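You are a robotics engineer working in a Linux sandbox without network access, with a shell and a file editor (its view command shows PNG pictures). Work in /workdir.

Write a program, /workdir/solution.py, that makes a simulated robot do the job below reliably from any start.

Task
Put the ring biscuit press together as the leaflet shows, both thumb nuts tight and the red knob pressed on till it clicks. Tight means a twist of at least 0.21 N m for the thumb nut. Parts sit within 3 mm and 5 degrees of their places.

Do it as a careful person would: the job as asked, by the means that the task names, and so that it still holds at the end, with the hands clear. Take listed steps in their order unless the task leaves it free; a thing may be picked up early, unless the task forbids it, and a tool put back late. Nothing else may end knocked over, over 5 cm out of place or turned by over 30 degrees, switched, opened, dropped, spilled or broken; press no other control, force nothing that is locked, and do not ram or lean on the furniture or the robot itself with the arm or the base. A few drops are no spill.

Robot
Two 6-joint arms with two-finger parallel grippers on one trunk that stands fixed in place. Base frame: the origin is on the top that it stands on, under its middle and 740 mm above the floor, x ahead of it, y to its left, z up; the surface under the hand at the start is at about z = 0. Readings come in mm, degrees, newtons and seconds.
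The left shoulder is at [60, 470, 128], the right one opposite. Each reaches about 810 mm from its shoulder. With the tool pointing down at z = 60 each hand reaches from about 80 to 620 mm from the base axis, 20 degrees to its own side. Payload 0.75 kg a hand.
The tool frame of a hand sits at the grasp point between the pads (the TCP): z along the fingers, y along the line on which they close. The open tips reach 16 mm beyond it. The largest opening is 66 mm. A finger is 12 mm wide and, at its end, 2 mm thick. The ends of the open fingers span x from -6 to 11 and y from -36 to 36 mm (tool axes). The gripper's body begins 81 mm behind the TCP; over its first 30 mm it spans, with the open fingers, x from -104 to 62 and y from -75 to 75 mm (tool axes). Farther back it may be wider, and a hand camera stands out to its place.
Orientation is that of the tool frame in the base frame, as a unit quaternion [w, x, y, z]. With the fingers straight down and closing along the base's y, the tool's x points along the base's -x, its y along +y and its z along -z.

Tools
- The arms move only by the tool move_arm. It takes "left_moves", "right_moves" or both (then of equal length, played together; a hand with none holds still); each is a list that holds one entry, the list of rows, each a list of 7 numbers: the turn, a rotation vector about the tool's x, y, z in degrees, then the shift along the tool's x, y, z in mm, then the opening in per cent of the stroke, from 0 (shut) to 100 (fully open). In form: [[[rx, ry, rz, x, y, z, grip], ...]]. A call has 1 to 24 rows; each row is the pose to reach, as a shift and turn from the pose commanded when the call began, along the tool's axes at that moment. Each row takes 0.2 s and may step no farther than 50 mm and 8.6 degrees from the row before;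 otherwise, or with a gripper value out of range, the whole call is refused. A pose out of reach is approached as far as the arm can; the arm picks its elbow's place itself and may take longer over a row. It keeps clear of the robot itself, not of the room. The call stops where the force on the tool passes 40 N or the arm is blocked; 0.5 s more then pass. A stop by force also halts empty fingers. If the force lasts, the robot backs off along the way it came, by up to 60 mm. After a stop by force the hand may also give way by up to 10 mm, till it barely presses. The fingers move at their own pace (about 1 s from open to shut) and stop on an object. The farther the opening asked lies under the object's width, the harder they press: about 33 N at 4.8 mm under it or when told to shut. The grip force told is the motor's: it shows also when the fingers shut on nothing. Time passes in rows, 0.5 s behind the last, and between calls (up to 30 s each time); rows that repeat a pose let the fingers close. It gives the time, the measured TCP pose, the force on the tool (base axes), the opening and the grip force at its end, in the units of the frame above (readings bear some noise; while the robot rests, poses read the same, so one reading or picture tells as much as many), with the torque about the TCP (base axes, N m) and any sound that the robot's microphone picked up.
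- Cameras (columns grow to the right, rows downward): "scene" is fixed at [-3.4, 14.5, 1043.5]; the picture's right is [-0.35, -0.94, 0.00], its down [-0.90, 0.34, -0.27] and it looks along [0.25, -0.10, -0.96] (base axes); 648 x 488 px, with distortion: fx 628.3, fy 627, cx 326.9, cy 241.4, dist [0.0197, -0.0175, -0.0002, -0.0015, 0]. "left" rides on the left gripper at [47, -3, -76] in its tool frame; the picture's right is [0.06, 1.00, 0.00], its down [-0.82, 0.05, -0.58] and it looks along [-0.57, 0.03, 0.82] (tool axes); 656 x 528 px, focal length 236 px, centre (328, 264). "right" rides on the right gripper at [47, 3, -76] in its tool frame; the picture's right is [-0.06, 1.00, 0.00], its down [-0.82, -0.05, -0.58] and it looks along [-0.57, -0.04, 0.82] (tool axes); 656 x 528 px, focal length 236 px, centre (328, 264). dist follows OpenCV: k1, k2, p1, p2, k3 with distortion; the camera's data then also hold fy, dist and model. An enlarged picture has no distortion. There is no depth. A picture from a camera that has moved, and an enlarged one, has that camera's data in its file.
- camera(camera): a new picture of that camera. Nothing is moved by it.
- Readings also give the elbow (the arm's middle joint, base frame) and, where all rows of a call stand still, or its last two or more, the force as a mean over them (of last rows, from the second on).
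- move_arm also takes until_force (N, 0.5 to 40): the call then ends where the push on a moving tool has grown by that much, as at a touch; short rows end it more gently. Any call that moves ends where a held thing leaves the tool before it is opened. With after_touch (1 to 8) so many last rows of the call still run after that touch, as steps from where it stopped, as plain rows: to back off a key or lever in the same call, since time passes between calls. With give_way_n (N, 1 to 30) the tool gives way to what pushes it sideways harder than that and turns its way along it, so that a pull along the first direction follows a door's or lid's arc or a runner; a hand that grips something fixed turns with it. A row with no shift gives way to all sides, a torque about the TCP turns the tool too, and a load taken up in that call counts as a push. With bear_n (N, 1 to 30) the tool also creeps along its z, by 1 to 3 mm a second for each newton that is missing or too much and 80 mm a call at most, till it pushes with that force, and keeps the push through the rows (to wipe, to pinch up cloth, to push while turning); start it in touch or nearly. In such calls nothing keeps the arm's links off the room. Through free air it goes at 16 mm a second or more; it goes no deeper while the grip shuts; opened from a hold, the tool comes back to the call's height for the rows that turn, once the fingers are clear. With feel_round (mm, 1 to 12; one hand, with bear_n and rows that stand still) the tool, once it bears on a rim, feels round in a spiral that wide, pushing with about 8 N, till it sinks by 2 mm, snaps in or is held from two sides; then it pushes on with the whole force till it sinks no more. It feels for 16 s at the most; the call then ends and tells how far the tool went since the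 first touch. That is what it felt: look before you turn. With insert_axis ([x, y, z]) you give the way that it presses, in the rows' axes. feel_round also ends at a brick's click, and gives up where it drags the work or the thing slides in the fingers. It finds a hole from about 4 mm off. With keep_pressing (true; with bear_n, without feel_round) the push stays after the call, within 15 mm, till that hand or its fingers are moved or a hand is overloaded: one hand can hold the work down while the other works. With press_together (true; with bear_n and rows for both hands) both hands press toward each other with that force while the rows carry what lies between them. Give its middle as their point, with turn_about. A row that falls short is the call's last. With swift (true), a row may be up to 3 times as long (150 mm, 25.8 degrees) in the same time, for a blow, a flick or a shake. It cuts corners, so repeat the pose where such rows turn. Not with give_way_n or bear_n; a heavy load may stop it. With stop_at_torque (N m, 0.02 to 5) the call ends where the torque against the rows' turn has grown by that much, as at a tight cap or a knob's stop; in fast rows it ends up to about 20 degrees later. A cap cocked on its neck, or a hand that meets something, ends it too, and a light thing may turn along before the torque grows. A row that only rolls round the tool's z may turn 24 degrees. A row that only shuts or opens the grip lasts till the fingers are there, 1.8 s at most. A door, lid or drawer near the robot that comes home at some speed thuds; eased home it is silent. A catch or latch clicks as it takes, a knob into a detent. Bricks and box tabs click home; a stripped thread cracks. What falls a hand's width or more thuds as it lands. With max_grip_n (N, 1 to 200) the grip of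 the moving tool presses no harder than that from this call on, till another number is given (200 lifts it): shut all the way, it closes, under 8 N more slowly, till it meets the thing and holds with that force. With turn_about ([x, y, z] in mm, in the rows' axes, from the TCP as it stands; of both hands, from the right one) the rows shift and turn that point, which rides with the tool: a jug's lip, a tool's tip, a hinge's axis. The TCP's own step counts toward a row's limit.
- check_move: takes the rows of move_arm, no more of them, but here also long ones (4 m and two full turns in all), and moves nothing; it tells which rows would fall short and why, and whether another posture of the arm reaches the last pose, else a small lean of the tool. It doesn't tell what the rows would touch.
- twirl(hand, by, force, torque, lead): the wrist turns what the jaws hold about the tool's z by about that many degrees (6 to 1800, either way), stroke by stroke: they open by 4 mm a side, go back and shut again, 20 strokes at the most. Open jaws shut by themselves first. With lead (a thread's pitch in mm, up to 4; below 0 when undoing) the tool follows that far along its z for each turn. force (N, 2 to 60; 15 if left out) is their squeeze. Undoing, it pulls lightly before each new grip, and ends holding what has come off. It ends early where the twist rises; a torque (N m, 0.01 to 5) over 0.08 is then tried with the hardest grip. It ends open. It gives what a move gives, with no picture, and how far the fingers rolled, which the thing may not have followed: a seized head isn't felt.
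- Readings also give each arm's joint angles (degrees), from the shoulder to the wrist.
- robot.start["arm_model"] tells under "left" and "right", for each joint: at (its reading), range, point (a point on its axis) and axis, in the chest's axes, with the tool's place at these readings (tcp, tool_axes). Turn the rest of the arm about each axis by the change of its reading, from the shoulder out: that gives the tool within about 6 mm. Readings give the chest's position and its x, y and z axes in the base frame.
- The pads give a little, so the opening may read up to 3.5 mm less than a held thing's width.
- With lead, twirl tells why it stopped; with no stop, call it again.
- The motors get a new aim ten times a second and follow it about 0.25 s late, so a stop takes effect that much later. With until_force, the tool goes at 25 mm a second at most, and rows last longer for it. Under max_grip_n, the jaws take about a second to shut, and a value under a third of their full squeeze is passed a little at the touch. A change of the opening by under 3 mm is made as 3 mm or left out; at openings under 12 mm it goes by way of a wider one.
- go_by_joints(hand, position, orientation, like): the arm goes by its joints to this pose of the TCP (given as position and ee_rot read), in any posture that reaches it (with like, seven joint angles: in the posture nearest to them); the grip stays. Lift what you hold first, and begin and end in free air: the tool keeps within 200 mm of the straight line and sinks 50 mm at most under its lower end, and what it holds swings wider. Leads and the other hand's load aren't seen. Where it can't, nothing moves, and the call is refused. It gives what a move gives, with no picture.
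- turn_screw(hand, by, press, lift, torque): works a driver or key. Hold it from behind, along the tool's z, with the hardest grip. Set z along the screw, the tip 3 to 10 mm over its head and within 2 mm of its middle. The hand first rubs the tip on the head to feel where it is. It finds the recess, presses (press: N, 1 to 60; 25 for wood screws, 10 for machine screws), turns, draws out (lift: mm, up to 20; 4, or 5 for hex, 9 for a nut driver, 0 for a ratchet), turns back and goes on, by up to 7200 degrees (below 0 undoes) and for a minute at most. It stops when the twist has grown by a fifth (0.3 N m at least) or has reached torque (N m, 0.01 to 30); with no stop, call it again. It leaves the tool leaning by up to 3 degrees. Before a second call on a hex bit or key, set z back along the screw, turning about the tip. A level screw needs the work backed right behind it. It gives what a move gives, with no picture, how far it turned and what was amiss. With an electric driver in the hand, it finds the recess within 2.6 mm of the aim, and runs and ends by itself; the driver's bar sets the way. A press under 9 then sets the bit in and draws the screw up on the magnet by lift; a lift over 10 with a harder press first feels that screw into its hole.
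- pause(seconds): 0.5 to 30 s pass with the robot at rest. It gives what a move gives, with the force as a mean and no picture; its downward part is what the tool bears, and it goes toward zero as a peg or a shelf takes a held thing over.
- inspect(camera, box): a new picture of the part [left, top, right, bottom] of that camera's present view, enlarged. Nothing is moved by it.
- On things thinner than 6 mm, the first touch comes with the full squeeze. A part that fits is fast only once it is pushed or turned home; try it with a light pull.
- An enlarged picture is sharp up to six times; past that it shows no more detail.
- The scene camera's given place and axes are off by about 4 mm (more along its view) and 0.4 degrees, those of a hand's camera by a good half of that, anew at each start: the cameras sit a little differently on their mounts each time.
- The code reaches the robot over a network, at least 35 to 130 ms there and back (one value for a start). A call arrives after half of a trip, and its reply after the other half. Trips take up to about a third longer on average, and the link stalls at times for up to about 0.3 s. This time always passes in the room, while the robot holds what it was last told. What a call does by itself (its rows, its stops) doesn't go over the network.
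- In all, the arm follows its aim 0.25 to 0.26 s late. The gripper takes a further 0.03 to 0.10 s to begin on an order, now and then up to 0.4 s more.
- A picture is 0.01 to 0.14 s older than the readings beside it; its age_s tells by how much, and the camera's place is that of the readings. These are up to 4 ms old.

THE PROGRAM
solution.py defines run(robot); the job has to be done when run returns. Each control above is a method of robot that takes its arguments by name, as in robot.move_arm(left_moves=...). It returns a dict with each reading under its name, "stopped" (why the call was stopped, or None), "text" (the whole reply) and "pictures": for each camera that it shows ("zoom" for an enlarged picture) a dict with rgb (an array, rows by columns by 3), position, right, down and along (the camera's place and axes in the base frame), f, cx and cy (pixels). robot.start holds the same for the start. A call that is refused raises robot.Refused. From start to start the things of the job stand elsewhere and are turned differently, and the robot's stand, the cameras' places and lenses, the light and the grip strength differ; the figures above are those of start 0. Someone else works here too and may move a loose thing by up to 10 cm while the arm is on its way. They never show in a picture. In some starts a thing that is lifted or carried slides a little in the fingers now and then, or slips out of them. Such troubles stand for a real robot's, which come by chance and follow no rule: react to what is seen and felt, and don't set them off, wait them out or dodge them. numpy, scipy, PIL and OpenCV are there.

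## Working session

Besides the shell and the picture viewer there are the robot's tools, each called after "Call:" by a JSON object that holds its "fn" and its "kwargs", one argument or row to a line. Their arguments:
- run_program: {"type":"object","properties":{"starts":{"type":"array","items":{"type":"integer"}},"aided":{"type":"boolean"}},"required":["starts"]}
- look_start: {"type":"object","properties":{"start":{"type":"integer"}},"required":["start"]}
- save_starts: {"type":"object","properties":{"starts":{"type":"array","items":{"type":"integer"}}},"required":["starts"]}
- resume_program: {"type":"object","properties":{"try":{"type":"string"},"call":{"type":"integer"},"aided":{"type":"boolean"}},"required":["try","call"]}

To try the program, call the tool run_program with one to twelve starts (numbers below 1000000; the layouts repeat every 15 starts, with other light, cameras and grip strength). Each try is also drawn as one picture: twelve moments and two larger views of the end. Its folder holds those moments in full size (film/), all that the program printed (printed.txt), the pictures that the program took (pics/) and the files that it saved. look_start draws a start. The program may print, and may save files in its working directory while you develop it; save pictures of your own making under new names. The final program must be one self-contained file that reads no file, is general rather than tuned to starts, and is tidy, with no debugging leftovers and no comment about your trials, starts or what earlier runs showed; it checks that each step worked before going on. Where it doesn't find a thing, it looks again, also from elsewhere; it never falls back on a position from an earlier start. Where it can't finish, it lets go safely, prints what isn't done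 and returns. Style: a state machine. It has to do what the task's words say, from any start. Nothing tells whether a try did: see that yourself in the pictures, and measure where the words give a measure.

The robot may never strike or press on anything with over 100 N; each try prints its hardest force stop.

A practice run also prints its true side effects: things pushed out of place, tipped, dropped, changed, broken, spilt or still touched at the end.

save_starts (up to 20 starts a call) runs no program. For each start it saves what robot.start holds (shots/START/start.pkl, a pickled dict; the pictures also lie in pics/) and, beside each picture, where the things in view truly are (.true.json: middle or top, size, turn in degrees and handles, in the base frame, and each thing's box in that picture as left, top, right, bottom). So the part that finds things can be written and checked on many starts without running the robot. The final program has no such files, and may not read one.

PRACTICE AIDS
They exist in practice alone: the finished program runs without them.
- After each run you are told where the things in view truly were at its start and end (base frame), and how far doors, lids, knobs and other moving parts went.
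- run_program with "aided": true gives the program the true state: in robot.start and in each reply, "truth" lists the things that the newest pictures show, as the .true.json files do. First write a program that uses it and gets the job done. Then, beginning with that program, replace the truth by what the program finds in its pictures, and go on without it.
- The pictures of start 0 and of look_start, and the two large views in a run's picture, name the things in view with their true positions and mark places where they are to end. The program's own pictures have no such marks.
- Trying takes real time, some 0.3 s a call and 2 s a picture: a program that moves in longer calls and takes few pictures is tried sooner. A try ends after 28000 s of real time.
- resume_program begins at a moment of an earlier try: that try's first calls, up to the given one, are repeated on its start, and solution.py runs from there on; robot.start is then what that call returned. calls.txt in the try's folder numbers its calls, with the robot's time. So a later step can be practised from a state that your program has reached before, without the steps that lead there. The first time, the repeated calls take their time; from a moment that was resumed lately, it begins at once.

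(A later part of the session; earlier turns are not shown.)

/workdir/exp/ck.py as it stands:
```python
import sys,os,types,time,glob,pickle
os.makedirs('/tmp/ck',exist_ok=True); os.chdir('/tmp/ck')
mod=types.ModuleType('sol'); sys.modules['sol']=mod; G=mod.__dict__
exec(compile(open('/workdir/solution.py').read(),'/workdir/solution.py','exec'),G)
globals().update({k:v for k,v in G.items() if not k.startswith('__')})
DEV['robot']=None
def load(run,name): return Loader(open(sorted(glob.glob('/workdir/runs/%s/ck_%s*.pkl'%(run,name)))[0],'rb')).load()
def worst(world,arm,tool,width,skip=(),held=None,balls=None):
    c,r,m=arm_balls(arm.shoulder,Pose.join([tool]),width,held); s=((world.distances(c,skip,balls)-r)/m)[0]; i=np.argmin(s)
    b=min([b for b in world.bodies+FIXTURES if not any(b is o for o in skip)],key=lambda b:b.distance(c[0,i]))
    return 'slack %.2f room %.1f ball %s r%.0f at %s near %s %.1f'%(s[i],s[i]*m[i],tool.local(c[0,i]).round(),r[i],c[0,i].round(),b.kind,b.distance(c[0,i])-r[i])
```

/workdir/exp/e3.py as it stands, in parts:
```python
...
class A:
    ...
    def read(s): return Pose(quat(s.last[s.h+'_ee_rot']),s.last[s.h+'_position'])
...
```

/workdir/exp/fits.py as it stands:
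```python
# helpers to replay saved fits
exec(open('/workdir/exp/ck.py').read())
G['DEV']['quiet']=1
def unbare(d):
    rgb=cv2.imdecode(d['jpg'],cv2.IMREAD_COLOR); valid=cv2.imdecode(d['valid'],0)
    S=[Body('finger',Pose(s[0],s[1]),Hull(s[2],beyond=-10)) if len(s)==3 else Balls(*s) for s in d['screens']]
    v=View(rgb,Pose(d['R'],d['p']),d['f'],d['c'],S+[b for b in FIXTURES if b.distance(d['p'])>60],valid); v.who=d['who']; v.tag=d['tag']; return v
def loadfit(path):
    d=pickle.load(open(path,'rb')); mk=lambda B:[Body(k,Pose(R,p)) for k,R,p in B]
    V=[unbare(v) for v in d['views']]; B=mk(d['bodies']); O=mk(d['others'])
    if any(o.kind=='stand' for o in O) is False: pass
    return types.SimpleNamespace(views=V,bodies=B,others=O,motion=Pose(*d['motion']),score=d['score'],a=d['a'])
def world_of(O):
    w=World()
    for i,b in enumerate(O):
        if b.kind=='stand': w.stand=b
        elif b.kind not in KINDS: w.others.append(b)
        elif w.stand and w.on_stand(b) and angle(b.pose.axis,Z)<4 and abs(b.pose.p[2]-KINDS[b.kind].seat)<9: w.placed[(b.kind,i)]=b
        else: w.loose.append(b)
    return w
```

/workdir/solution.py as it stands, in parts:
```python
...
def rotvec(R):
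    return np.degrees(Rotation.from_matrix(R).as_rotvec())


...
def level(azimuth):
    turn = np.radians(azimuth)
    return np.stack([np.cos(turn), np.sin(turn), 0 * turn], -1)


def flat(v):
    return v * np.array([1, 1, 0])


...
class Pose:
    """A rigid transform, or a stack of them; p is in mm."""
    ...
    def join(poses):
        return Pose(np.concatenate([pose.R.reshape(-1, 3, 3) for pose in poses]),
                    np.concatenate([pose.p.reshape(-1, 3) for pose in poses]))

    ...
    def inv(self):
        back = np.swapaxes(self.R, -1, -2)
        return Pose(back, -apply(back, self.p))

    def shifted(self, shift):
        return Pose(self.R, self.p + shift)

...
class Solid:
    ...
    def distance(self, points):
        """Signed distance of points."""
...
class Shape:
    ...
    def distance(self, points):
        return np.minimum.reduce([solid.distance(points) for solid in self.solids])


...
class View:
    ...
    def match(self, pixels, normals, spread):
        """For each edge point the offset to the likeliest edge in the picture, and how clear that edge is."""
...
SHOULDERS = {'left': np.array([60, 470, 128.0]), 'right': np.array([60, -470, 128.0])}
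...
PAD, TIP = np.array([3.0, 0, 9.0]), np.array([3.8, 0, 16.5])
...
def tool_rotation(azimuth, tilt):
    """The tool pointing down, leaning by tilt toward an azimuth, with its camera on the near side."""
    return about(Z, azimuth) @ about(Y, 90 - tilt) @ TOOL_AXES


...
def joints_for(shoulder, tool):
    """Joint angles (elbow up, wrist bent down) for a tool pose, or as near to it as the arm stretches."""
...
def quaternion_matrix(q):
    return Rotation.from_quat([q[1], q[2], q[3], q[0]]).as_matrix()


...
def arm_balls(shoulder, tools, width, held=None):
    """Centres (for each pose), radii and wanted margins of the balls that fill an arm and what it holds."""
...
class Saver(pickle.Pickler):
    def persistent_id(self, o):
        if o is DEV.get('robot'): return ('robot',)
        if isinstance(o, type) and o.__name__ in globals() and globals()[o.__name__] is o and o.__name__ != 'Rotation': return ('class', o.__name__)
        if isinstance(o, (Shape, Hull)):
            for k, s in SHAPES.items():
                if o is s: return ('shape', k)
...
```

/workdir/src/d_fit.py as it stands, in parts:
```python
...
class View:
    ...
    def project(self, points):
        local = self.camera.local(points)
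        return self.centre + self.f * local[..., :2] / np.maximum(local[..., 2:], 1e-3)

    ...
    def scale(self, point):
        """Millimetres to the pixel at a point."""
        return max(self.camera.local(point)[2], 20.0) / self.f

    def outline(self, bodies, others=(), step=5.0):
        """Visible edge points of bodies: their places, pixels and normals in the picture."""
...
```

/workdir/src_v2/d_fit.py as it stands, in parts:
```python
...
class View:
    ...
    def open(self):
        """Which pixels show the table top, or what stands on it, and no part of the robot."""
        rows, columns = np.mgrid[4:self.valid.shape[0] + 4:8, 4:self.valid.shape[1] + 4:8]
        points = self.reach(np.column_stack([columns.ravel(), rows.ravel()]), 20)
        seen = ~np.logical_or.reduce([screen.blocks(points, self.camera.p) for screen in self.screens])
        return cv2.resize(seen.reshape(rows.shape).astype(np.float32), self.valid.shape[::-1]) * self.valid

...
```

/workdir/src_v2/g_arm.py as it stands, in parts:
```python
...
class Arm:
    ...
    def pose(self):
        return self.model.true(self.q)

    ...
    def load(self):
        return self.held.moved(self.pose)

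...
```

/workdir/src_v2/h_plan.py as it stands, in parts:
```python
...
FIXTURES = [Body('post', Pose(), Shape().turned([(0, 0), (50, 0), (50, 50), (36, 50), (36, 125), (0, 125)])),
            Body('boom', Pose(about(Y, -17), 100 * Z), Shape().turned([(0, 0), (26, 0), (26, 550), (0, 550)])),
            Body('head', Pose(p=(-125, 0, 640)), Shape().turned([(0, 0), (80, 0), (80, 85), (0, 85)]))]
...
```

View /workdir/view/y.png

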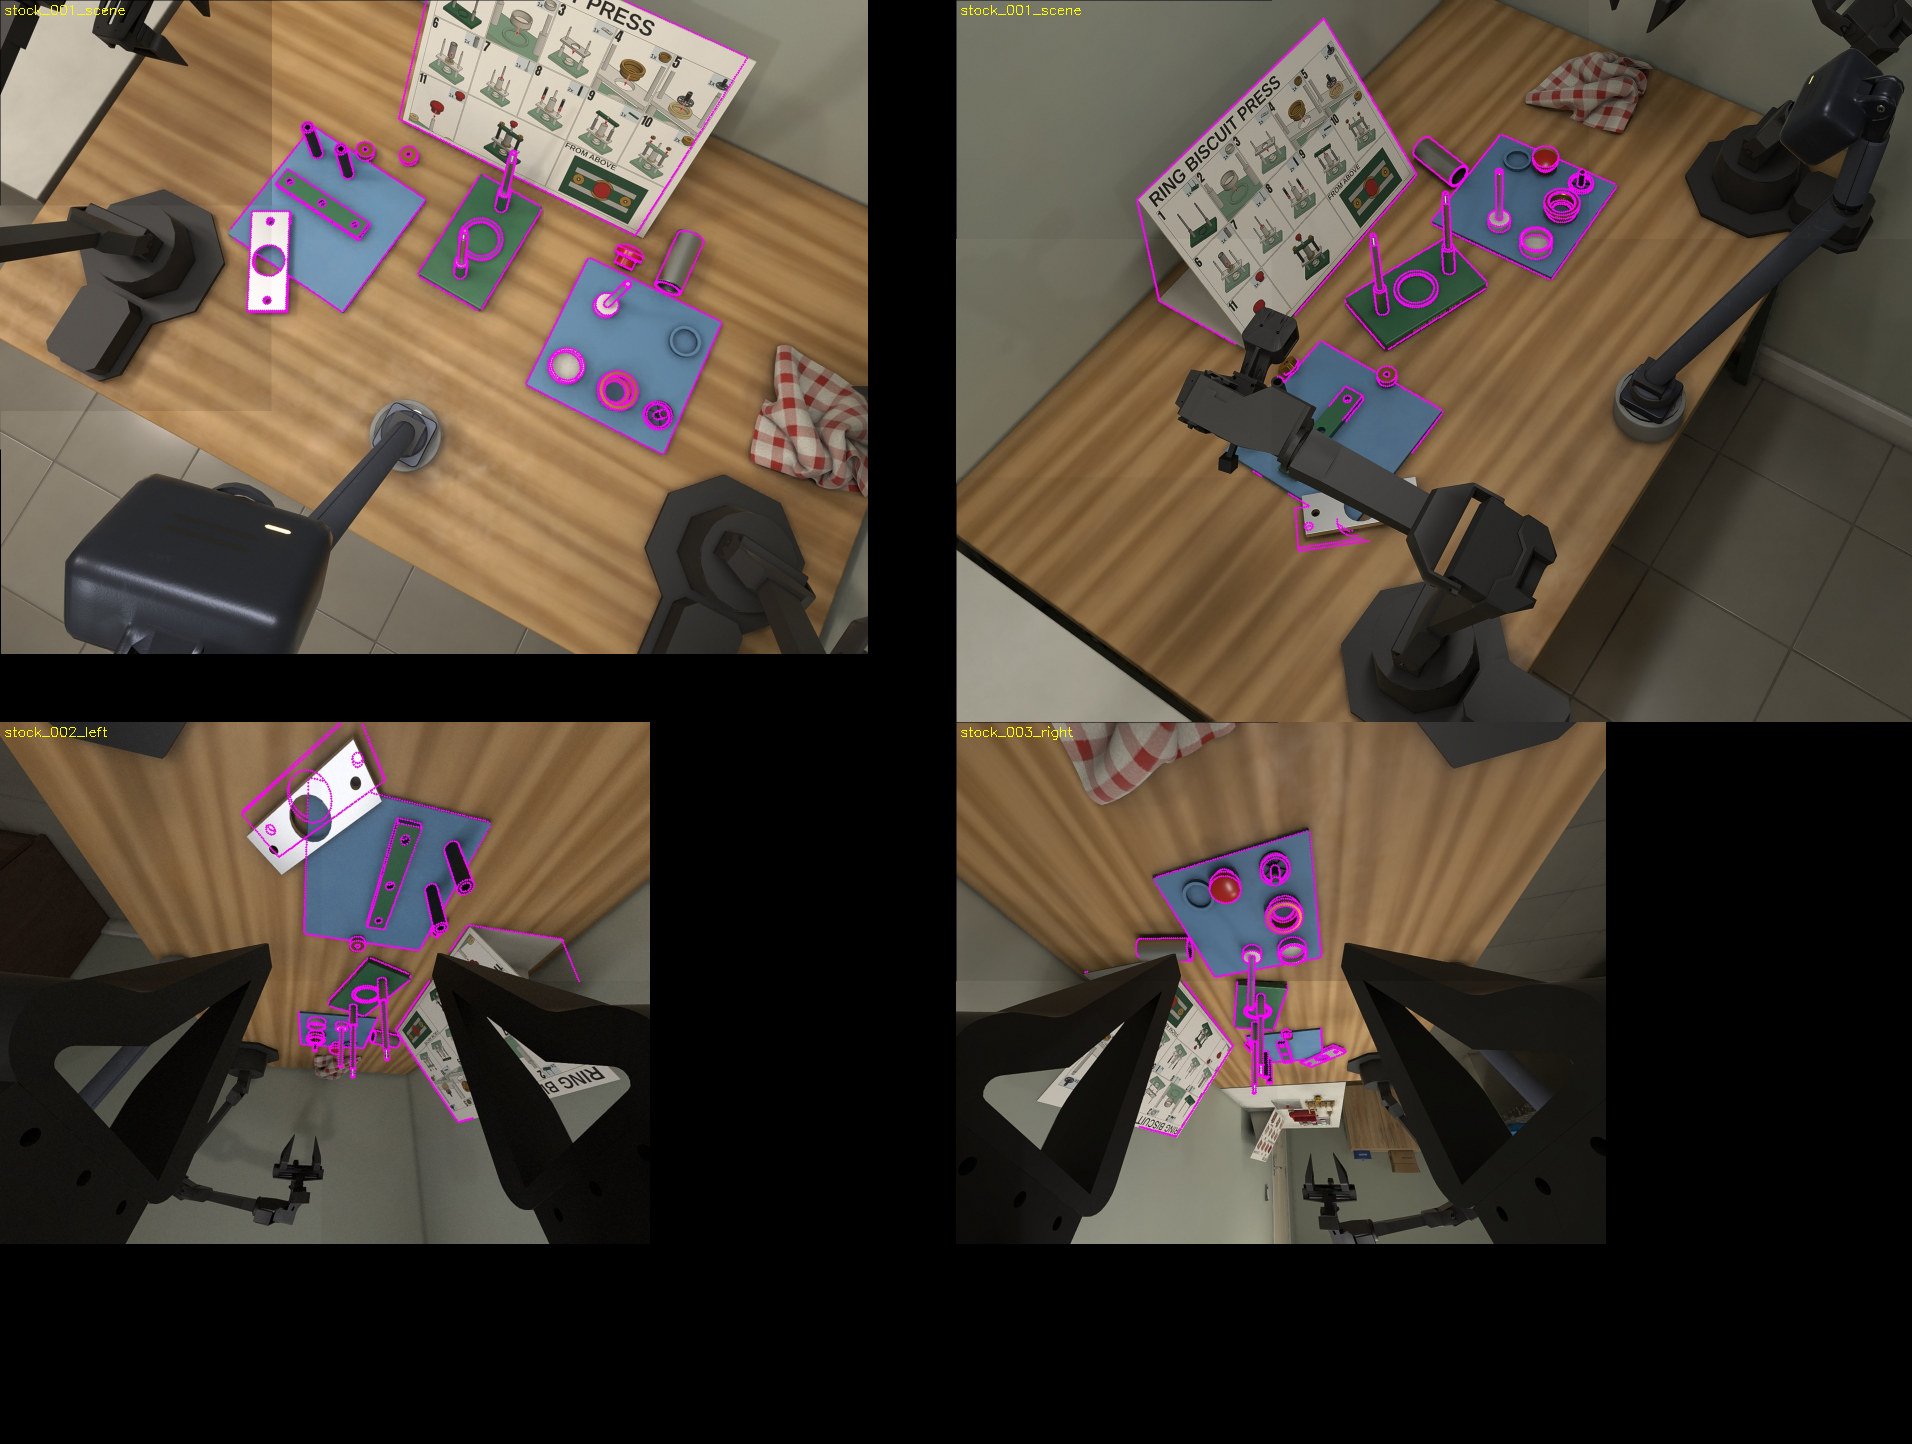

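```bash
cd /workdir; export OMP_NUM_THREADS=1 OPENBLAS_NUM_THREADS=1; cat > exp/t_foot.py <<'E'
exec(open('/workdir/exp/fits.py').read())
tiles=[]
for run,tag,side in (('031_start93','001_scene',0),('031_start93','001_scene',1),('031_start99','001_scene',0),('031_start99','001_scene',1),('031_start99','002_left',1),('031_start99','003_right',0),('031_start93','002_left',1),('031_start93','003_right',0)):
    v=unbare(pickle.load(open('/workdir/runs/%s/stock_%s.pkl'%(run,tag),'rb'))); v.screens=[]
    foot=FIXTURES[-2+side]; c=v.project(foot.pose(Z*60)); r=200/v.scale(foot.pose(Z*60)); s=240/r
    M=np.array([[s,0,240-s*c[0]],[0,s,240-s*c[1]]]); im=cv2.warpAffine((255*(v.rgb[:,:,::-1]/255.)**0.55).astype(np.uint8),M,(480,480),flags=cv2.INTER_CUBIC)
    for u in v.outline([foot],[],3/s*2)[1]: cv2.circle(im,tuple(np.int32(M@[*u,1])),1,(255,0,255),-1)
    tiles.append(im if 'scene' in tag else im[::-1,::-1])
cv2.imwrite('/workdir/view/foot.png',np.vstack([np.hstack(tiles[:4]),np.hstack(tiles[4:])]))
E
python3 exp/t_foot.py
```

```text
(no output)
```

View /workdir/view/foot.png

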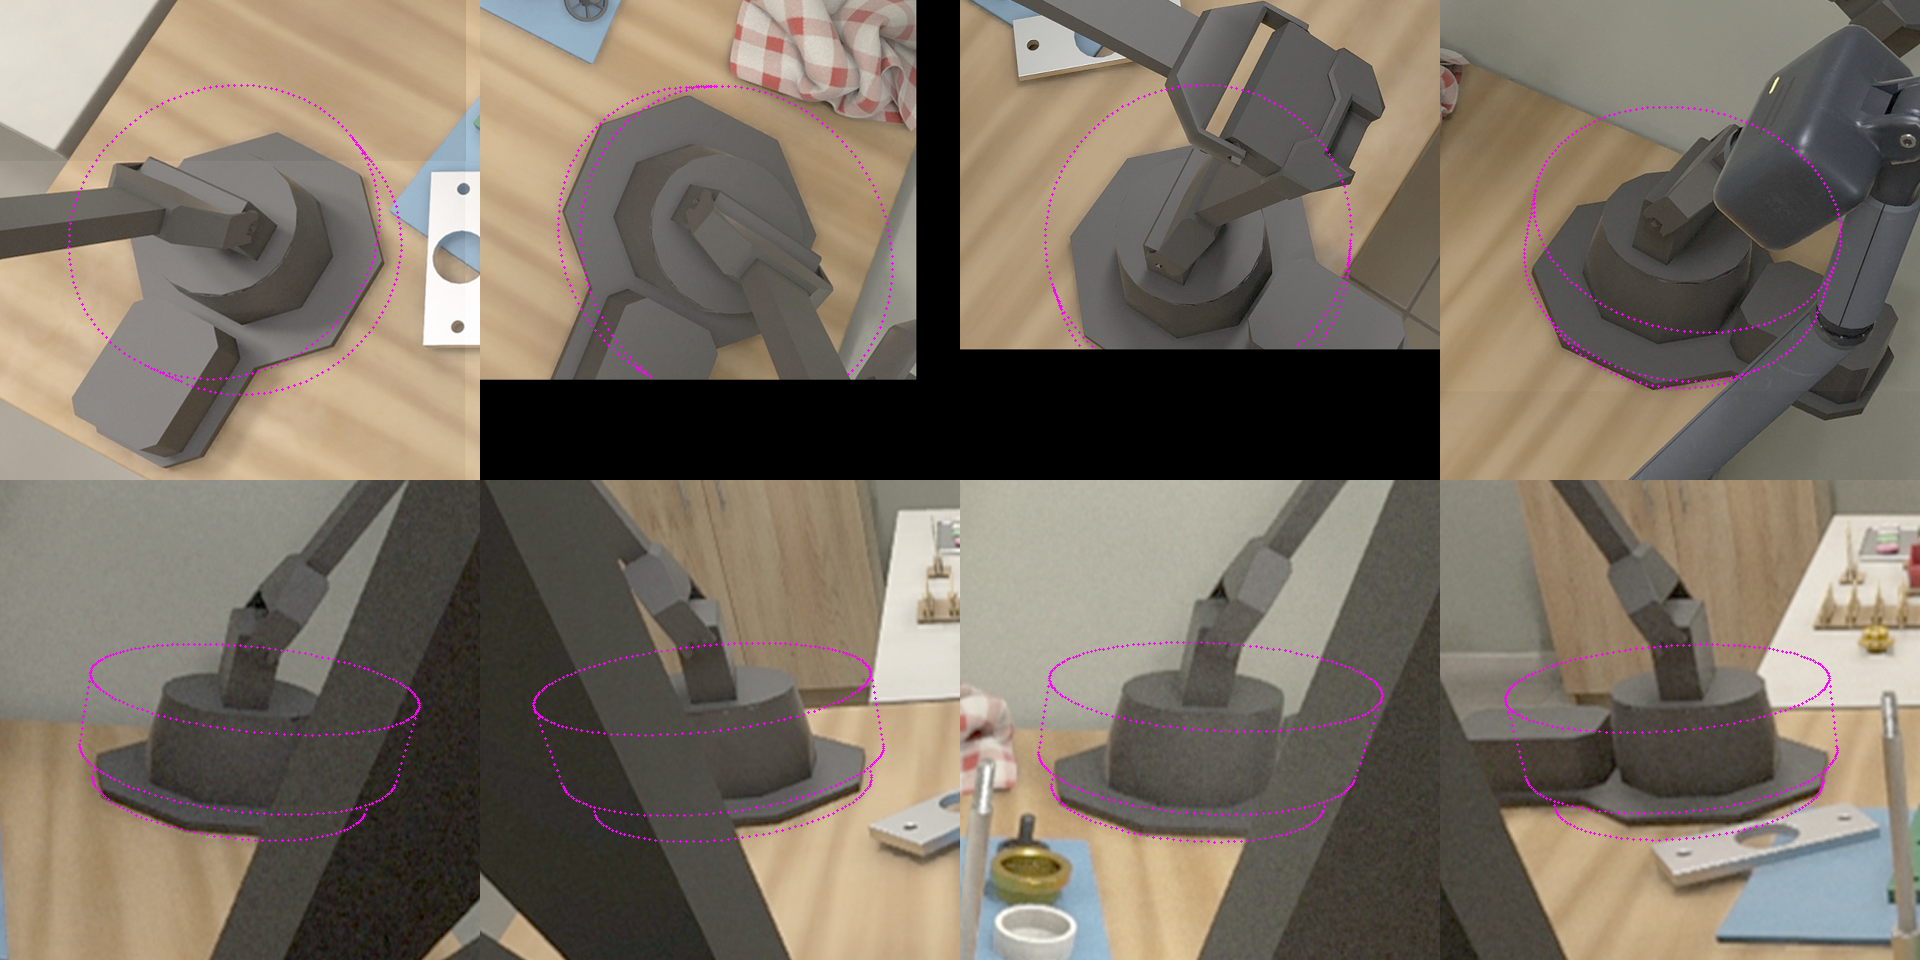

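```bash
cd /workdir; prev=""; for r in $(ls runs | sed 's/_.*//' | uniq); do f=$(ls -d runs/${r}_* | head -1)/solution.py; l=$(grep -A1 "'foot'" $f | grep -v "^def\|^$" | head -2 | tr -d '\n' | tr -s ' '); if [ "$l" != "$prev" ]; then echo "$r: $l"; prev="$l"; fi; done; grep -il foot exp/*.py; grep -h "STOPPED" runs/0[12]*/log.txt | sed 's/^\[[^]]*\]//; s/row [0-9]*//' | sort | uniq -c | sort -rn | head -20
```

```text
009:  *[Body('foot', Pose(p=flat(p)), foot) for p in SHOULDERS.values()]] self.stand, self.placed, self.loose, self.others = None, {}, [], []
015: 
016:  *[Body('foot', Pose(p=flat(p)), foot) for p in SHOULDERS.values()]] self.stand, self.placed, self.loose, self.others = None, {}, [], []
020: FIXTURES += [Body('foot', Pose(p=flat(p)), Shape().turned([(0, 0), (110, 0), (110, 28), (125, 28), (125, 90), (0, 90)])) for p in SHOULDERS.values()]
exp/t_foot.py
      6  STOPPED stopped in  (left hand): the held thing left the tool; the commanded pose is now the measured one
      4  STOPPED stopped in  (right hand): the held thing left the tool; the commanded pose is now the measured one
      2  STOPPED stopped in  (right hand): the torque grew by the amount asked; the commanded pose is now the measured one
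      2  STOPPED stopped in  (right hand): the arm was blocked; the commanded pose is now the measured one
      1  STOPPED the arm has no room for the strokes
      1  STOPPED stopped in  (right hand): the force on the tool passed its limit at 54 N (the readings are from after the stop); the commanded pose is now the measured one
      1  STOPPED stopped in  (right hand): the force on the tool passed its limit at 40 N (the readings are from after the stop); the commanded pose is now the measured onegrep: runs/002_start1/solution.py: No such file or directory
```

```bash
cd /workdir; grep -v "  fit\|truth" runs/028_start72/log.txt | cut -c1-260 | head -70; echo; grep -n "TROUBLE\|STOPPED" runs/025_start72/log.txt | cut -c1-260; cat exp/mock.py
```

```text
[511 0s 1414] STATE choose ('nut', -1)
[511 0s 1501]   plan nut [ 173. -404.   14.] tilt 88 right ASIDE tilt 90 cost 4.4 pad [0. 0. 6.] lean 112 pick q [ 29.  -6. 146.   1.  64.   1.] put q [ 82.  16. 115.   3.  72.   5.] at [  92.07 -182.27   13.63]
[511 0s 1501] STATE reach ('nut', 1)
[512 993s 1519]    move r 17 to [ 193.23 -393.34   59.44] err [3.6  2.33 3.42] [ 0.54 -0.81  0.04] F [ 3.7  2.2 -1.2] w 43.5
[512 993s 1519] STATE inspect_part ('nut', 1)
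[514 993s 1522]   weigh nut [ 173. -412.   16.] tilt 84 q 0.46 g 1.4
[514 993s 1524]   find nut nut [ 173. -412.   14.] tilt 88 q 0.60 g 1.4 right
[514 993s 1525] STATE choose ('nut', 1)
[514 993s 1606]   plan nut [ 173. -412.   16.] tilt 84 right ASIDE tilt 90 cost 5.3 pad [0. 0. 6.] lean 120 pick q [ 15.   5. 140.   8.  74. -17.] put q [ 81.  21. 110.   3.  79.   5.] at [  92.07 -182.27   13.63]
[514 993s 1606] STATE reach ('nut', 1)
[515 1025s 1623]    move r 6 to [ 205.86 -409.61   55.06] err [-2.01  0.61 -0.98] [ 0.12  0.43 -0.27] F [-3.7 -0.1 -0.2] w 43.5
[515 1025s 1623] STATE inspect_part ('nut', 1)
[517 1025s 1626]   weigh nut [ 175. -412.   17.] tilt 89 q 0.43 g 1.2
[517 1025s 1628]   find nut nut [ 173. -412.   14.] tilt 89 q 0.58 g 1.4 right
[517 1025s 1628] STATE grasp ('nut', 1)
[518 1029s 1630]    move r 2 to [ 190.53 -410.86   37.1 ] err [-0.18 -0.25  1.44] [-0.17 -0.02  0.06] F [ 4.6  0.3 -1.4] w 43.5
[519 1031s 1633]    move r 3 to [ 178.08 -411.17   18.96] err [-1.05 -0.21 -0.62] [0.04 0.03 0.13] F [ 0.7 -0.7  2.3] w 43.5
[520 1032s 1635]    move r 1 to [ 176.39 -411.21   16.49] err [ 0.04 -0.17 -0.26] [0.14 0.18 0.23] F [ 0.8 -0.3  1.6] w 43.5
[521 1033s 1637] STATE lift ('nut', 1)
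[522 1034s 1640]    move r 1 to [ 176.32 -411.38   22.23] err [ 1.93 -0.21  1.12] [ 0.07 -0.38  0.14] F [ 0.2  0.6 -4.8] w 26.5
[523 1035s 1642]    move r 2 to [ 193.3  -404.     26.35] err [ 0.1  -0.93 -1.21] [-0.09  0.19 -0.39] F [-4.3 -1.4 -0.6] w 26.5
[524 1037s 1645]    move r 7 to [ 193.41 -404.93   75.13] err [ 0.32 -0.49 -0.53] [ 0.15 -0.    0.31] F [ 0.9  0.3 -3.8] w 26.5
[524 1037s 1645] STATE check_hold ('nut', 1)
[525 1037s 1648]   in hand: pad [0.62 0.04 4.57] axis [0.89 0.01 0.46]
[525 1037s 1648] STATE carry ('nut', 1)
[526 1044s 1655]    move r 12 to [  90.85 -186.67   57.25] err [ 1.39 -2.46 -2.98] [-0.45 -0.98 -0.1 ] F [-0.2 -3.5  0. ] w 26.5
[526 1044s 1655] STATE put_down ('nut', 1)
[528 1055s 1676]    move r 3 to [  91.01 -186.59   23.51] err [-1.61  1.26  2.19] [ 0.22  0.04 -0.07] F [-1.  -3.   0.8] w 26.5
[529 1056s 1678]    move r 3 to [  91.01 -186.59   14.01] err [0.03 0.33 2.55] [ 0.13  0.05 -0.23] F [-1.8  3.6  9.8] w 26.5
[531 1060s 1681]    move r 6 to [  97.5  -165.17   55.92] err [ 0.68  0.91 -0.3 ] [-0.2   0.26 -0.05] F [-0.7 -1.  -3.6] w 35.5
[531 1060s 1681] STATE choose ('nut', 1)
[531 1060s 1683]   plan nut [  90. -190.   14.] tilt 90 right seat cost 3.9 pad [-2.77  0.   13.15] lean 68 pick q [ 101.   -7.  148.  -45.   33. -119.] put q [ 89.  33.  69. -70.  69.  95.] at [255.53  91.75 189.  ]
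[531 1060s 1683] STATE reach ('nut', 1)
[533 1070s 1691]    move r 33 to [  71.39 -209.85   60.87] err [ 0.09 -1.43  3.25] [ 0.65 -0.05  0.05] F [ 0.5  4.1 -1. ] w 43.5
[533 1070s 1691] STATE inspect_part ('nut', 1)
[535 1070s 1694]   weigh nut [  89. -186.   15.] tilt 90 q 0.51 g 2.0
[535 1070s 1696]   find nut nut [  89. -186.   14.] tilt 92 q 0.58 g 1.3 right
[535 1070s 1696] STATE grasp ('nut', 1)
[536 1075s 1698]    move r 3 to [  78.44 -198.74   39.6 ] err [ 0.74 -0.94 -1.01] [-0.51  0.08 -0.04] F [-0.7 -2.7  1.4] w 43.5
[537 1076s 1700]    move r 3 to [  85.74 -191.91   20.01] err [ 0.15  0.47 -1.  ] [-0.47  0.12 -0.22] F [-0.5  0.6  3.4] w 43.5
[538 1077s 1701]    move r 1 to [  86.73 -190.97   17.33] err [ 0.39 -0.25 -1.06] [ 0.05 -0.16  0.04] F [-3.7 -3.5 11. ] w 43.3
[539 1079s 1702] STATE lift ('nut', 1)
[540 1081s 1705]    move r 7 to [  86.82 -191.02   66.2 ] err [-1.19  0.55  1.47] [0.63 0.13 0.15] F [ 0.2  0.4 -4.6] w 26.9
[540 1081s 1705] STATE check_hold ('nut', 1)
[541 1081s 1707]   in hand: pad [ 1.36 -0.3  13.57] axis [-0.92  0.01 -0.38]
[541 1081s 1707] STATE carry ('nut', 1)
[542 1086s 1713]    move l 13 to [290.04 419.74 290.52] err [ 0.73 -0.74  0.93] [-0.76 -1.05 -0.08] F [ 4.1 -0.9  2.7] w 35.5
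[544 1098s 1726]    move r 45 to [256.9   91.48 225.57] err [-2.15  2.96 -7.44] [-0.64  0.36  0.3 ] F [-0.1  7.1  0.4] w 26.7
[545 1101s 1729]    move l 8 to [258.32 310.44 322.23] err [-0.3   2.18  0.25] [ 0.49  0.41 -0.12] F [4.  0.8 3.3] w 35.5
[545 1101s 1729] STATE align ('nut', 1)
[547 1101s 1734]   in hand: pad [-1.9  -0.13 13.15] axis [-0.91  0.01 -0.41]
[547 1101s 1734] STATE insert ('nut', 1)
[548 1105s 1739]    move r 1 to [253.64  91.57 219.15] err [ 0.95  1.77 -7.06] [-0.91 -0.37  0.32] F [ 0.7 10.   2. ] w 26.7
[549 1106s 1742]    move r 1 to [253.64  91.57 217.65] err [ 0.54  0.49 -6.09] [-0.5   0.13 -0.1 ] F [ 3.2  5.1 -2.4] w 26.7
[550 1107s 1744]    move r 1 to [253.64  91.57 216.65] err [-0.53 -0.28 -3.28] [-0.06  0.15  0.03] F [ 0.4 11.   0.8] w 26.7
[551 1108s 1747]    move r 2 to [253.64  91.57 206.15] err [ 0.27 -0.22  3.51] [ 0.5  -0.52 -0.09] F [2.  4.6 1.4] w 26.7
[552 1114s 1759]    move r 22 to [253.64  91.57 206.15] err [ 0.67 -0.05  2.01] [ 0.52  0.29 -0.06] F [ 2.7  8.1 -3.5] w 26.7
[552 1114s 1759]   gate 11 offset [0. 0. 0.] height 6.0 True
[553 1115s 1761]    move r 2 to [253.64  91.57 200.15] err [0.5  0.44 2.68] [ 0.08 -0.35  0.54] F [1.2 6.9 2.5] w 26.7
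[555 1118s 1765]    move r 6 to [212.59  89.33 218.04] err [-0.64 -0.82 -0.12] [-0.22 -0.38  0.11] F [ 0.4  1.3 -3. ] w 35.7
[555 1118s 1765] STATE verify ('nut', 1)
[557 1118s 1769]   placed [ 61.89   0.2  189.21] tilt 0.7
[557 1118s 1769] STATE choose ('nut', 1)
[557 1118s 1769] STATE reach_nut ('nut', 1)
[559 1129s 1778]    move r 27 to [ 290.04 -419.74  290.52] err [-4.16 -1.73  7.76] [ 0.1  -1.65 -0.01] F [4.6 0.7 2.7] w 35.7
[561 1138s 1784]    move l 31 to [255.53  91.75 228.5 ] err [-3.43 -6.24 -4.23] [ 0.36 -0.46 -0.47] F [-2.3  5.5 -2.1] w 38.4
[562 1142s 1787]    move r 15 to [337.56 -41.21 290.13] err [-0.23  2.67 -2.79] [-0.6   0.17 -0.07] F [-5.8 -3.8 -2.1] w 35.7
[564 1144s 1792]    move l 3 to [255.53  91.75 201.5 ] err [-0.9  -1.65 -2.87] [ 0.36  0.07 -0.35] F [ 2.8 -7.1  2.2] w 38.4
[564 1144s 1792]   turning left lean 0 first -300.0 arc 240.0
[564 1144s 1792] STATE spin ('nut', 1)

397:[200 401s 1051] TROUBLE carry let go on purpose
679:[341 638s 1513] STOPPED stopped in row 6 (left hand): the held thing left the tool; the commanded pose is now the measured one
681:[341 638s 1513] TROUBLE carry the left arm: stopped in row 6 (left hand): the held thing left the tool; the commanded pose is now the measured one
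808:[418 772s 1808] TROUBLE carry let go on purpose
937:[511 958s 2304] TROUBLE choose no way to take it
954:[530 997s 2529] TROUBLE choose no way to take it
969:[547 997s 2711] TROUBLE choose no way to take it
984:[564 997s 2862] TROUBLE choose no way to take it
999:[581 997s 3015] TROUBLE choose no way to take it
1026:[603 1170s 3210] TROUBLE choose no way to take it
1042:[622 1212s 3357] TROUBLE choose no way to take it
# kinematic dry run with faked vision: python exp/mock.py LAYOUT...
import sys,os,pickle,json,time,glob,types
D='/tmp/mock%s'%os.environ.get('MOCKD','')
os.makedirs(D,exist_ok=True); os.chdir(D)
for f in glob.glob('*'): os.remove(f)
mod=types.ModuleType('sol'); sys.modules['sol']=mod; G=mod.__dict__
exec(compile(open('/workdir/solution.py').read(),'/workdir/solution.py','exec'),G)
globals().update({k:G[k] for k in('np','Pose','rot','rotvec','Rotation','quaternion_matrix','camera_pose','KINDS','Fit','norm','joints_for','SHOULDERS','Body','Z','DEV','Job')})
class Mock:
    class Refused(Exception): pass
    def __init__(s,n):
        s.start=pickle.load(open(f'/workdir/shots/{n}/start.pkl','rb'))
        s.t=0; s.pics=0; s.n=n
        if os.path.exists(f'/workdir/worlds/{n}.pkl'): s.B=[Body(k,Pose(R,p)) for k,R,p in pickle.load(open(f'/workdir/worlds/{n}.pkl','rb'))]
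        else:
            T=[]
            for c in('scene','left','right'):
                for t in json.load(open(f'/workdir/shots/{n}/pics/000_{c}.true.json'))['things']:
                    if t['name'] in G['NAMES'] and not any(t['centre']==u['centre'] for u in T): T.append(t)
            s.B=[G['truth_body'](t) for t in T]
        s.P={h:Pose(quaternion_matrix(s.start[h+'_ee_rot']),s.start[h+'_position']) for h in('left','right')}; s.w={h:66. for h in s.P}
        s.M={h:s.P[h].inv()@camera_pose(s.start['pictures'][h]) for h in s.P}
    def reply(s):
        r=dict(stopped=None,text='',clock=s.t); job=DEV['job']
        for h,P in s.P.items():
            q=Rotation.from_matrix(P.R).as_quat(); r.update({h+'_position':list(P.p),h+'_ee_rot':[q[3],*q[:3]],h+'_grip_width':s.w[h],h+'_force':[0,0,0],h+'_joint angles':[0]*7,h+'_ft_torque':[0,0,0.3*(DEV['state']=='tighten')]})
        if DEV['state']=='press_knob': r['heard']='snap'
        return r
    def move_arm(s,left_moves=None,right_moves=None,swift=False,**kw):
        for h,m in(('left',left_moves),('right',right_moves)):
            if not m: continue
            rows=m[0]; assert 1<=len(rows)<=24; last=Pose(); k=3 if swift else 1
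            for r in rows:
                T=Pose(rot(r[:3]),r[3:6]); d,a=last.gap(T); last=T
                assert d<=50*k and a<=8.6*k,(d,a)
            s.P[h]=s.P[h]@last; w=rows[-1][6]*0.66; job=DEV['job']
            s.w[h]=w if w>0 else 27 if DEV['state'] in('spin','tighten') else KINDS[job.grip.part.kind].width
            s.t+=0.2*len(rows)+0.6
        return s.reply()
    def go_by_joints(s,**kw): G['log']('GO_BY_JOINTS'); return s.reply()
    def inspect(s,camera,box):
        p=dict(s.start['pictures'][camera]); s.pics+=1
        if camera!='scene':
            C=s.P[camera]@s.M[camera]; p.update(position=C.p,right=C.R[:,0],down=C.R[:,1],along=C.R[:,2])
        return dict(pictures=dict(zoom=p))
fake=lambda views,bodies,*a,**k:Fit(Pose(),0.8,300,np.eye(6)*0.1,bodies[0].middle)
G['locate']=G['refine']=fake; G['Arm'].PLAY=np.full(6,1e-3)
G['relocate']=lambda v,b,o,d,g,e:e
G['weigh']=lambda views,body,*a,**k:types.SimpleNamespace(body=body,quality=0.9,gain=3)
G['CHECKPOINTS']=('choose',)
def find_stand(self,views):
    self.world.stand=self.world.stand or [b for b in m.B if b.kind=='stand'][0]; return True
def take_stock(self,views):
    if not self.world.others:
        self.world.loose=[b for b in m.B if b.kind in KINDS]; self.world.others=[b for b in m.B if b.kind in('board','leaflet')]; G['against_truth'](self.world)
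Job.find_stand=find_stand; Job.take_stock=take_stock
_init=Job.__init__
def init(self,r): DEV['job']=self; _init(self,r)
Job.__init__=init
if os.environ.get('MOCKX'): exec(open(os.environ['MOCKX']).read(),G)
for n in sys.argv[1:]:
    m=Mock(int(n)); t=time.process_time(); DEV.update(calls=0); G['log']('START',n); G['run'](m); print('start',n,'sim %.0f pics %d calls %d cpu %.0f'%(m.t,m.pics,DEV['calls'],time.process_time()-t),'done',len(DEV['job'].done),flush=True)
```

```bash
cd /workdir; cat > exp/e_foot.py <<'E'
def run(robot):
    s=robot.start; here=Pose(quaternion_matrix(s['left_ee_rot']),s['left_position']); sh=SHOULDERS['left']; out=[]
    for az in (-70,-20):
        for yaw,tilt in ((0,0),(90,0),(-90,0),(0,20),(0,-25),(90,20),(-90,20),(60,-20)):
            for r in (200,180,165,150,140,130,120,110):
                R=tool_rotation(az+yaw,tilt); goal=Pose(R,flat(sh)+r*level(az)+14*Z-R@PAD)
                path=Pose.join([goal.shifted(150*Z+(260-r)*level(az)),goal.shifted(100*Z+(230-r)*level(az)),goal.shifted(50*Z),goal.shifted(20*Z),goal])
                st=here.inv()@path; rows=np.column_stack([rotvec(st.R),st.p,np.full(len(path),100)]).tolist()
                try: t=robot.check_move(left_moves=[rows])['text']
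                except robot.Refused as e: t='REFUSED %s'%e
                print(az,yaw,tilt,r,joints_for(sh,goal).round(),'|',t.replace('\n',' ')[:330])
E
cat src/[a-x]_*.py exp/e_foot.py > solution.py
```

```text
(no output)
```

Call:
{"fn": "run_program", "kwargs": {
  "starts": [93],
  "aided": true
}}

```text
start 93: the program ran to its end; ended at 7 s after 128 calls; force stops 0; side effects: none; picture: runs/032_start93/film.png
truly, at the start (base frame, mm): press stand middle [312.0, 37.0, 100.0], turned 177.0 degrees; catch dish middle [197.0, -160.0, 17.0], turned -90.0 degrees; wide yoke middle [136.0, 306.0, 13.0], turned 28.0 degrees; die cup middle [197.0, -240.0, 20.0], turned -90.0 degrees; ring die middle [197.0, -310.0, 23.0], turned -90.0 degrees; dough barrel middle [420.0, -242.0, 20.0], turned 92.0 degrees; plunger middle [307.0, -174.0, 72.0], turned 71.0 degrees; spacer sleeve middle [324.0, 331.0, 51.0], turned -97.0 degrees; spacer sleeve middle [317.0, 271.0, 51.0], turned -97.0 degrees; narrow bridge middle [252.0, 279.0, 14.0], turned -97.0 degrees; thumb nut middle [386.0, 201.0, 8.0], turned -22.0 degrees; thumb nut middle [361.0, 265.0, 9.0], turned -31.0 degrees; palm knob middle [391.0, -172.0, 19.0], turned -177.0 degrees; draining board middle [257.0, -230.0, 8.0], turned -90.0 degrees; press leaflet middle [532.0, 29.0, 133.0], turned -90.0 degrees; peg board middle [240.0, 266.0, 14.0], turned -97.0 degrees
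truly, at the end (base frame, mm): press stand middle [312.0, 37.0, 100.0], turned 177.0 degrees; catch dish middle [197.0, -160.0, 17.0], turned -90.0 degrees; wide yoke middle [136.0, 306.0, 13.0], turned 28.0 degrees; die cup middle [197.0, -240.0, 20.0], turned -90.0 degrees; ring die middle [197.0, -310.0, 23.0], turned -90.0 degrees; dough barrel middle [420.0, -242.0, 20.0], turned 92.0 degrees; plunger middle [307.0, -174.0, 72.0], turned 71.0 degrees; spacer sleeve middle [324.0, 331.0, 51.0], turned -97.0 degrees; spacer sleeve middle [317.0, 271.0, 51.0], turned -97.0 degrees; narrow bridge middle [252.0, 279.0, 14.0], turned -97.0 degrees; thumb nut middle [386.0, 201.0, 8.0], turned -22.0 degrees; thumb nut middle [361.0, 265.0, 9.0], turned -31.0 degrees; palm knob middle [391.0, -172.0, 19.0], turned -177.0 degrees; draining board middle [257.0, -230.0, 8.0], turned -90.0 degrees; press leaflet middle [532.0, 29.0, 133.0], turned -90.0 degrees; peg board middle [240.0, 266.0, 14.0], turned -97.0 degrees
eft hand would fall short: row 3, 4, 5 (row 3: the arm would meet the robot's body; short by 9.0 mm and 0.0 degrees; no clear posture reaches the last pose from here)
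-20 -90 20 140 [  6. -21. 157. -22.  54. 131.] | left hand would fall short: row 3, 4, 5 (row 3: the arm would meet the robot's body; short by 18.0 mm and 0.0 degrees; no clear posture reaches the last pose from here)
-20 -90 20 130 [  8. -23. 159. -22.  55. 132.] | left hand would fall short: row 3, 4, 5 (row 3: the arm would meet the robot's body; short by 28.0 mm and 0.0 degrees; no clear posture reaches the last pose from here)
-20 -90 20 120 [ 10. -25. 160. -21.  57. 133.] | left hand would fall short: row 3, 4, 5 (row 3: the arm would meet the robot's body; short by 36.0 mm and 0.0 degrees; no clear posture reaches the last pose from here)
-20 -90 20 110 [ 12. -27. 162. -20.  58. 135.] | left hand would fall short: row 3, 4, 5 (row 3: the arm would meet the robot's body; short by 46.0 mm and 0.0 degrees; no clear posture reaches the last pose from here)
-20 60 -20 200 [ -5.  -3. 141. -17.  58. -34.] | every row is in reach
-20 60 -20 180 [ -4.  -6. 144. -16.  58. -33.] | every row is in reach
-20 60 -20 165 [ -2.  -9. 147. -16.  58. -32.] | every row is in reach
-20 60 -20 150 [ -1. -11. 150. -15.  58. -31.] | left hand would fall short: row 4, 5 (row 4: the arm would meet the robot's body; short by 21.0 mm and 0.0 degrees; no clear posture reaches the last pose from here; it does with the tool turned by [-10.0, 11.0, 0.0] degrees about the base axes)
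-20 60 -20 140 [ -0. -13. 152. -15.  58. -30.] | left hand would fall short: row 3, 4, 5 (row 3: the arm would meet the robot's body; short by 10.0 mm and 0.0 degrees; no clear posture reaches the last pose from here; it does with the tool turned by [22.0, 18.0, -10.0] degrees about the base axes)
-20 60 -20 130 [  1. -15. 153. -15.  58. -29.] | left hand would fall short: row 3, 4, 5 (row 3: the arm would meet the robot's body; short by 20.0 mm and 0.0 degrees; no clear posture reaches the last pose from here)
-20 60 -20 120 [  2. -17. 155. -14.  59. -29.] | left hand would fall short: row 3, 4, 5 (row 3: the arm would meet the robot's body; short by 30.0 mm and 0.0 degrees; no clear posture reaches the last pose from here)
-20 60 -20 110 [  4. -19. 157. -14.  59. -28.] | left hand would fall short: row 3, 4, 5 (row 3: the arm would meet the robot's body; short by 39.0 mm and 0.0 degrees; no clear posture reaches the last pose from here)
```

```bash
cd /workdir; export OMP_NUM_THREADS=1 OPENBLAS_NUM_THREADS=1; cat > /tmp/an.py <<'E'
import re
G={'__name__':'s'}; exec(open('/workdir/solution.py').read(),G); globals().update({k:v for k,v in G.items() if not k.startswith('__')})
sh=SHOULDERS['left']; last=None
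for l in open('/workdir/runs/032_start93/printed.txt'):
    m=re.match(r'(-?\d+) (-?\d+) (-?\d+) (\d+) (\[.*?\]) \| (.*)',l)
    az,yaw,tilt,r=map(int,m.groups()[:4]); t=m.group(6); ok='every row' in t
    R=tool_rotation(az+yaw,tilt); goal=Pose(R,flat(sh)+r*level(az)+14*Z-R@PAD)
    c,rad,mg=arm_balls(sh,Pose.join([goal.shifted(h*Z) for h in (0,20,50)]),66.); d=FIXTURES[-2].distance(c)-rad
    if (az,yaw,tilt)!=last: print(); print(az,yaw,tilt,end=': '); n=0
    last=(az,yaw,tilt)
    n+=not ok
    if n<3: print(r,'ok' if ok else 'NO '+re.sub(r'the arm would |degrees.*| mm and 0.0 ','',t[28:]),'(%.0f)'%d.min(),end='  ')
E
python3 /tmp/an.py
```

```text
-70 0 0: 200 ok (19)  180 ok (6)  165 ok (5)  150 ok (5)  140 ok (-2)  130 NO row 5 (row 5: meet the robot's body; short by 9.0 (-11)  120 NO row 4, 5 (row 4: meet the robot's body; short by 11.0 (-20)  
-70 90 0: 200 ok (11)  180 ok (-8)  165 NO row 5 (row 5: meet the robot's body; short by 14.0 (-23)  150 NO row 4, 5 (row 4: meet the robot's body; short by 31.0 (-33)  
-70 -90 0: 200 ok (11)  180 ok (-8)  165 NO row 5 (row 5: meet the robot's body; short by 14.0 (-23)  150 NO row 4, 5 (row 4: meet the robot's body; short by 29.0 (-33)  
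-70 0 20: 200 ok (-16)  180 NO row 5 (row 5: meet the robot's body; short by 9.0 (-17)  165 NO row 5 (row 5: meet the robot's body; short by 16.0 (-17)  
-70 0 -25: 200 ok (63)  180 ok (46)  165 ok (33)  150 ok (21)  140 ok (11)  130 ok (1)  120 ok (-8)  110 NO row 3, 4, 5 (row 3: meet the robot's body; short by 5.0 (-18)  
-70 90 20: 200 ok (10)  180 ok (-9)  165 NO row 5 (row 5: meet the robot's body; short by 4.0 (-23)  150 NO row 4, 5 (row 4: meet the robot's body; short by 29.0 (-33)  
-70 -90 20: 200 ok (10)  180 ok (-9)  165 NO row 5 (row 5: meet the robot's body; short by 22.0 (-23)  150 NO row 3, 4, 5 (row 3: meet the robot's body; short by 4.0 (-33)  
-70 60 -20: 200 ok (25)  180 ok (6)  165 ok (-9)  150 NO row 4, 5 (row 4: meet the robot's body; short by 22.0 (-23)  140 NO row 3, 4, 5 (row 3: meet the robot's body; short by 7.0 (-31)  
-20 0 0: 200 ok (19)  180 ok (6)  165 ok (5)  150 ok (5)  140 ok (-2)  130 NO row 5 (row 5: meet the robot's body; short by 14.0 (-11)  120 NO row 4, 5 (row 4: meet the robot's body; short by 27.0 (-20)  
-20 90 0: 200 ok (11)  180 ok (-8)  165 NO row 4, 5 (row 4: meet the robot's body; short by 17.0 (-23)  150 NO row 3, 4, 5 (row 3: meet the robot's body; short by 9.0 (-33)  
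-20 -90 0: 200 ok (11)  180 ok (-8)  165 NO row 4, 5 (row 4: meet the robot's body; short by 20.0 (-23)  150 NO row 3, 4, 5 (row 3: meet the robot's body; short by 10.0 (-33)  
-20 0 20: 200 ok (-16)  180 NO row 5 (row 5: meet the robot's body; short by 12.0 (-17)  165 NO row 5 (row 5: meet the robot's body; short by 12.0 (-17)  
-20 0 -25: 200 ok (63)  180 ok (46)  165 ok (33)  150 ok (21)  140 ok (11)  130 ok (1)  120 ok (-8)  110 NO row 3, 4, 5 (row 3: meet the robot's body; short by 11.0 (-18)  
-20 90 20: 200 ok (10)  180 ok (-9)  165 NO row 4, 5 (row 4: meet the robot's body; short by 21.0 (-23)  150 NO row 3, 4, 5 (row 3: meet the robot's body; short by 10.0 (-33)  
-20 -90 20: 200 ok (10)  180 ok (-9)  165 NO row 4, 5 (row 4: meet the robot's body; short by 16.0 (-23)  150 NO row 3, 4, 5 (row 3: meet the robot's body; short by 9.0 (-33)  
-20 60 -20: 200 ok (25)  180 ok (6)  165 ok (-9)  150 NO row 4, 5 (row 4: meet the robot's body; short by 21.0 (-23)  140 NO row 3, 4, 5 (row 3: meet the robot's body; short by 10.0 (-31)  
```

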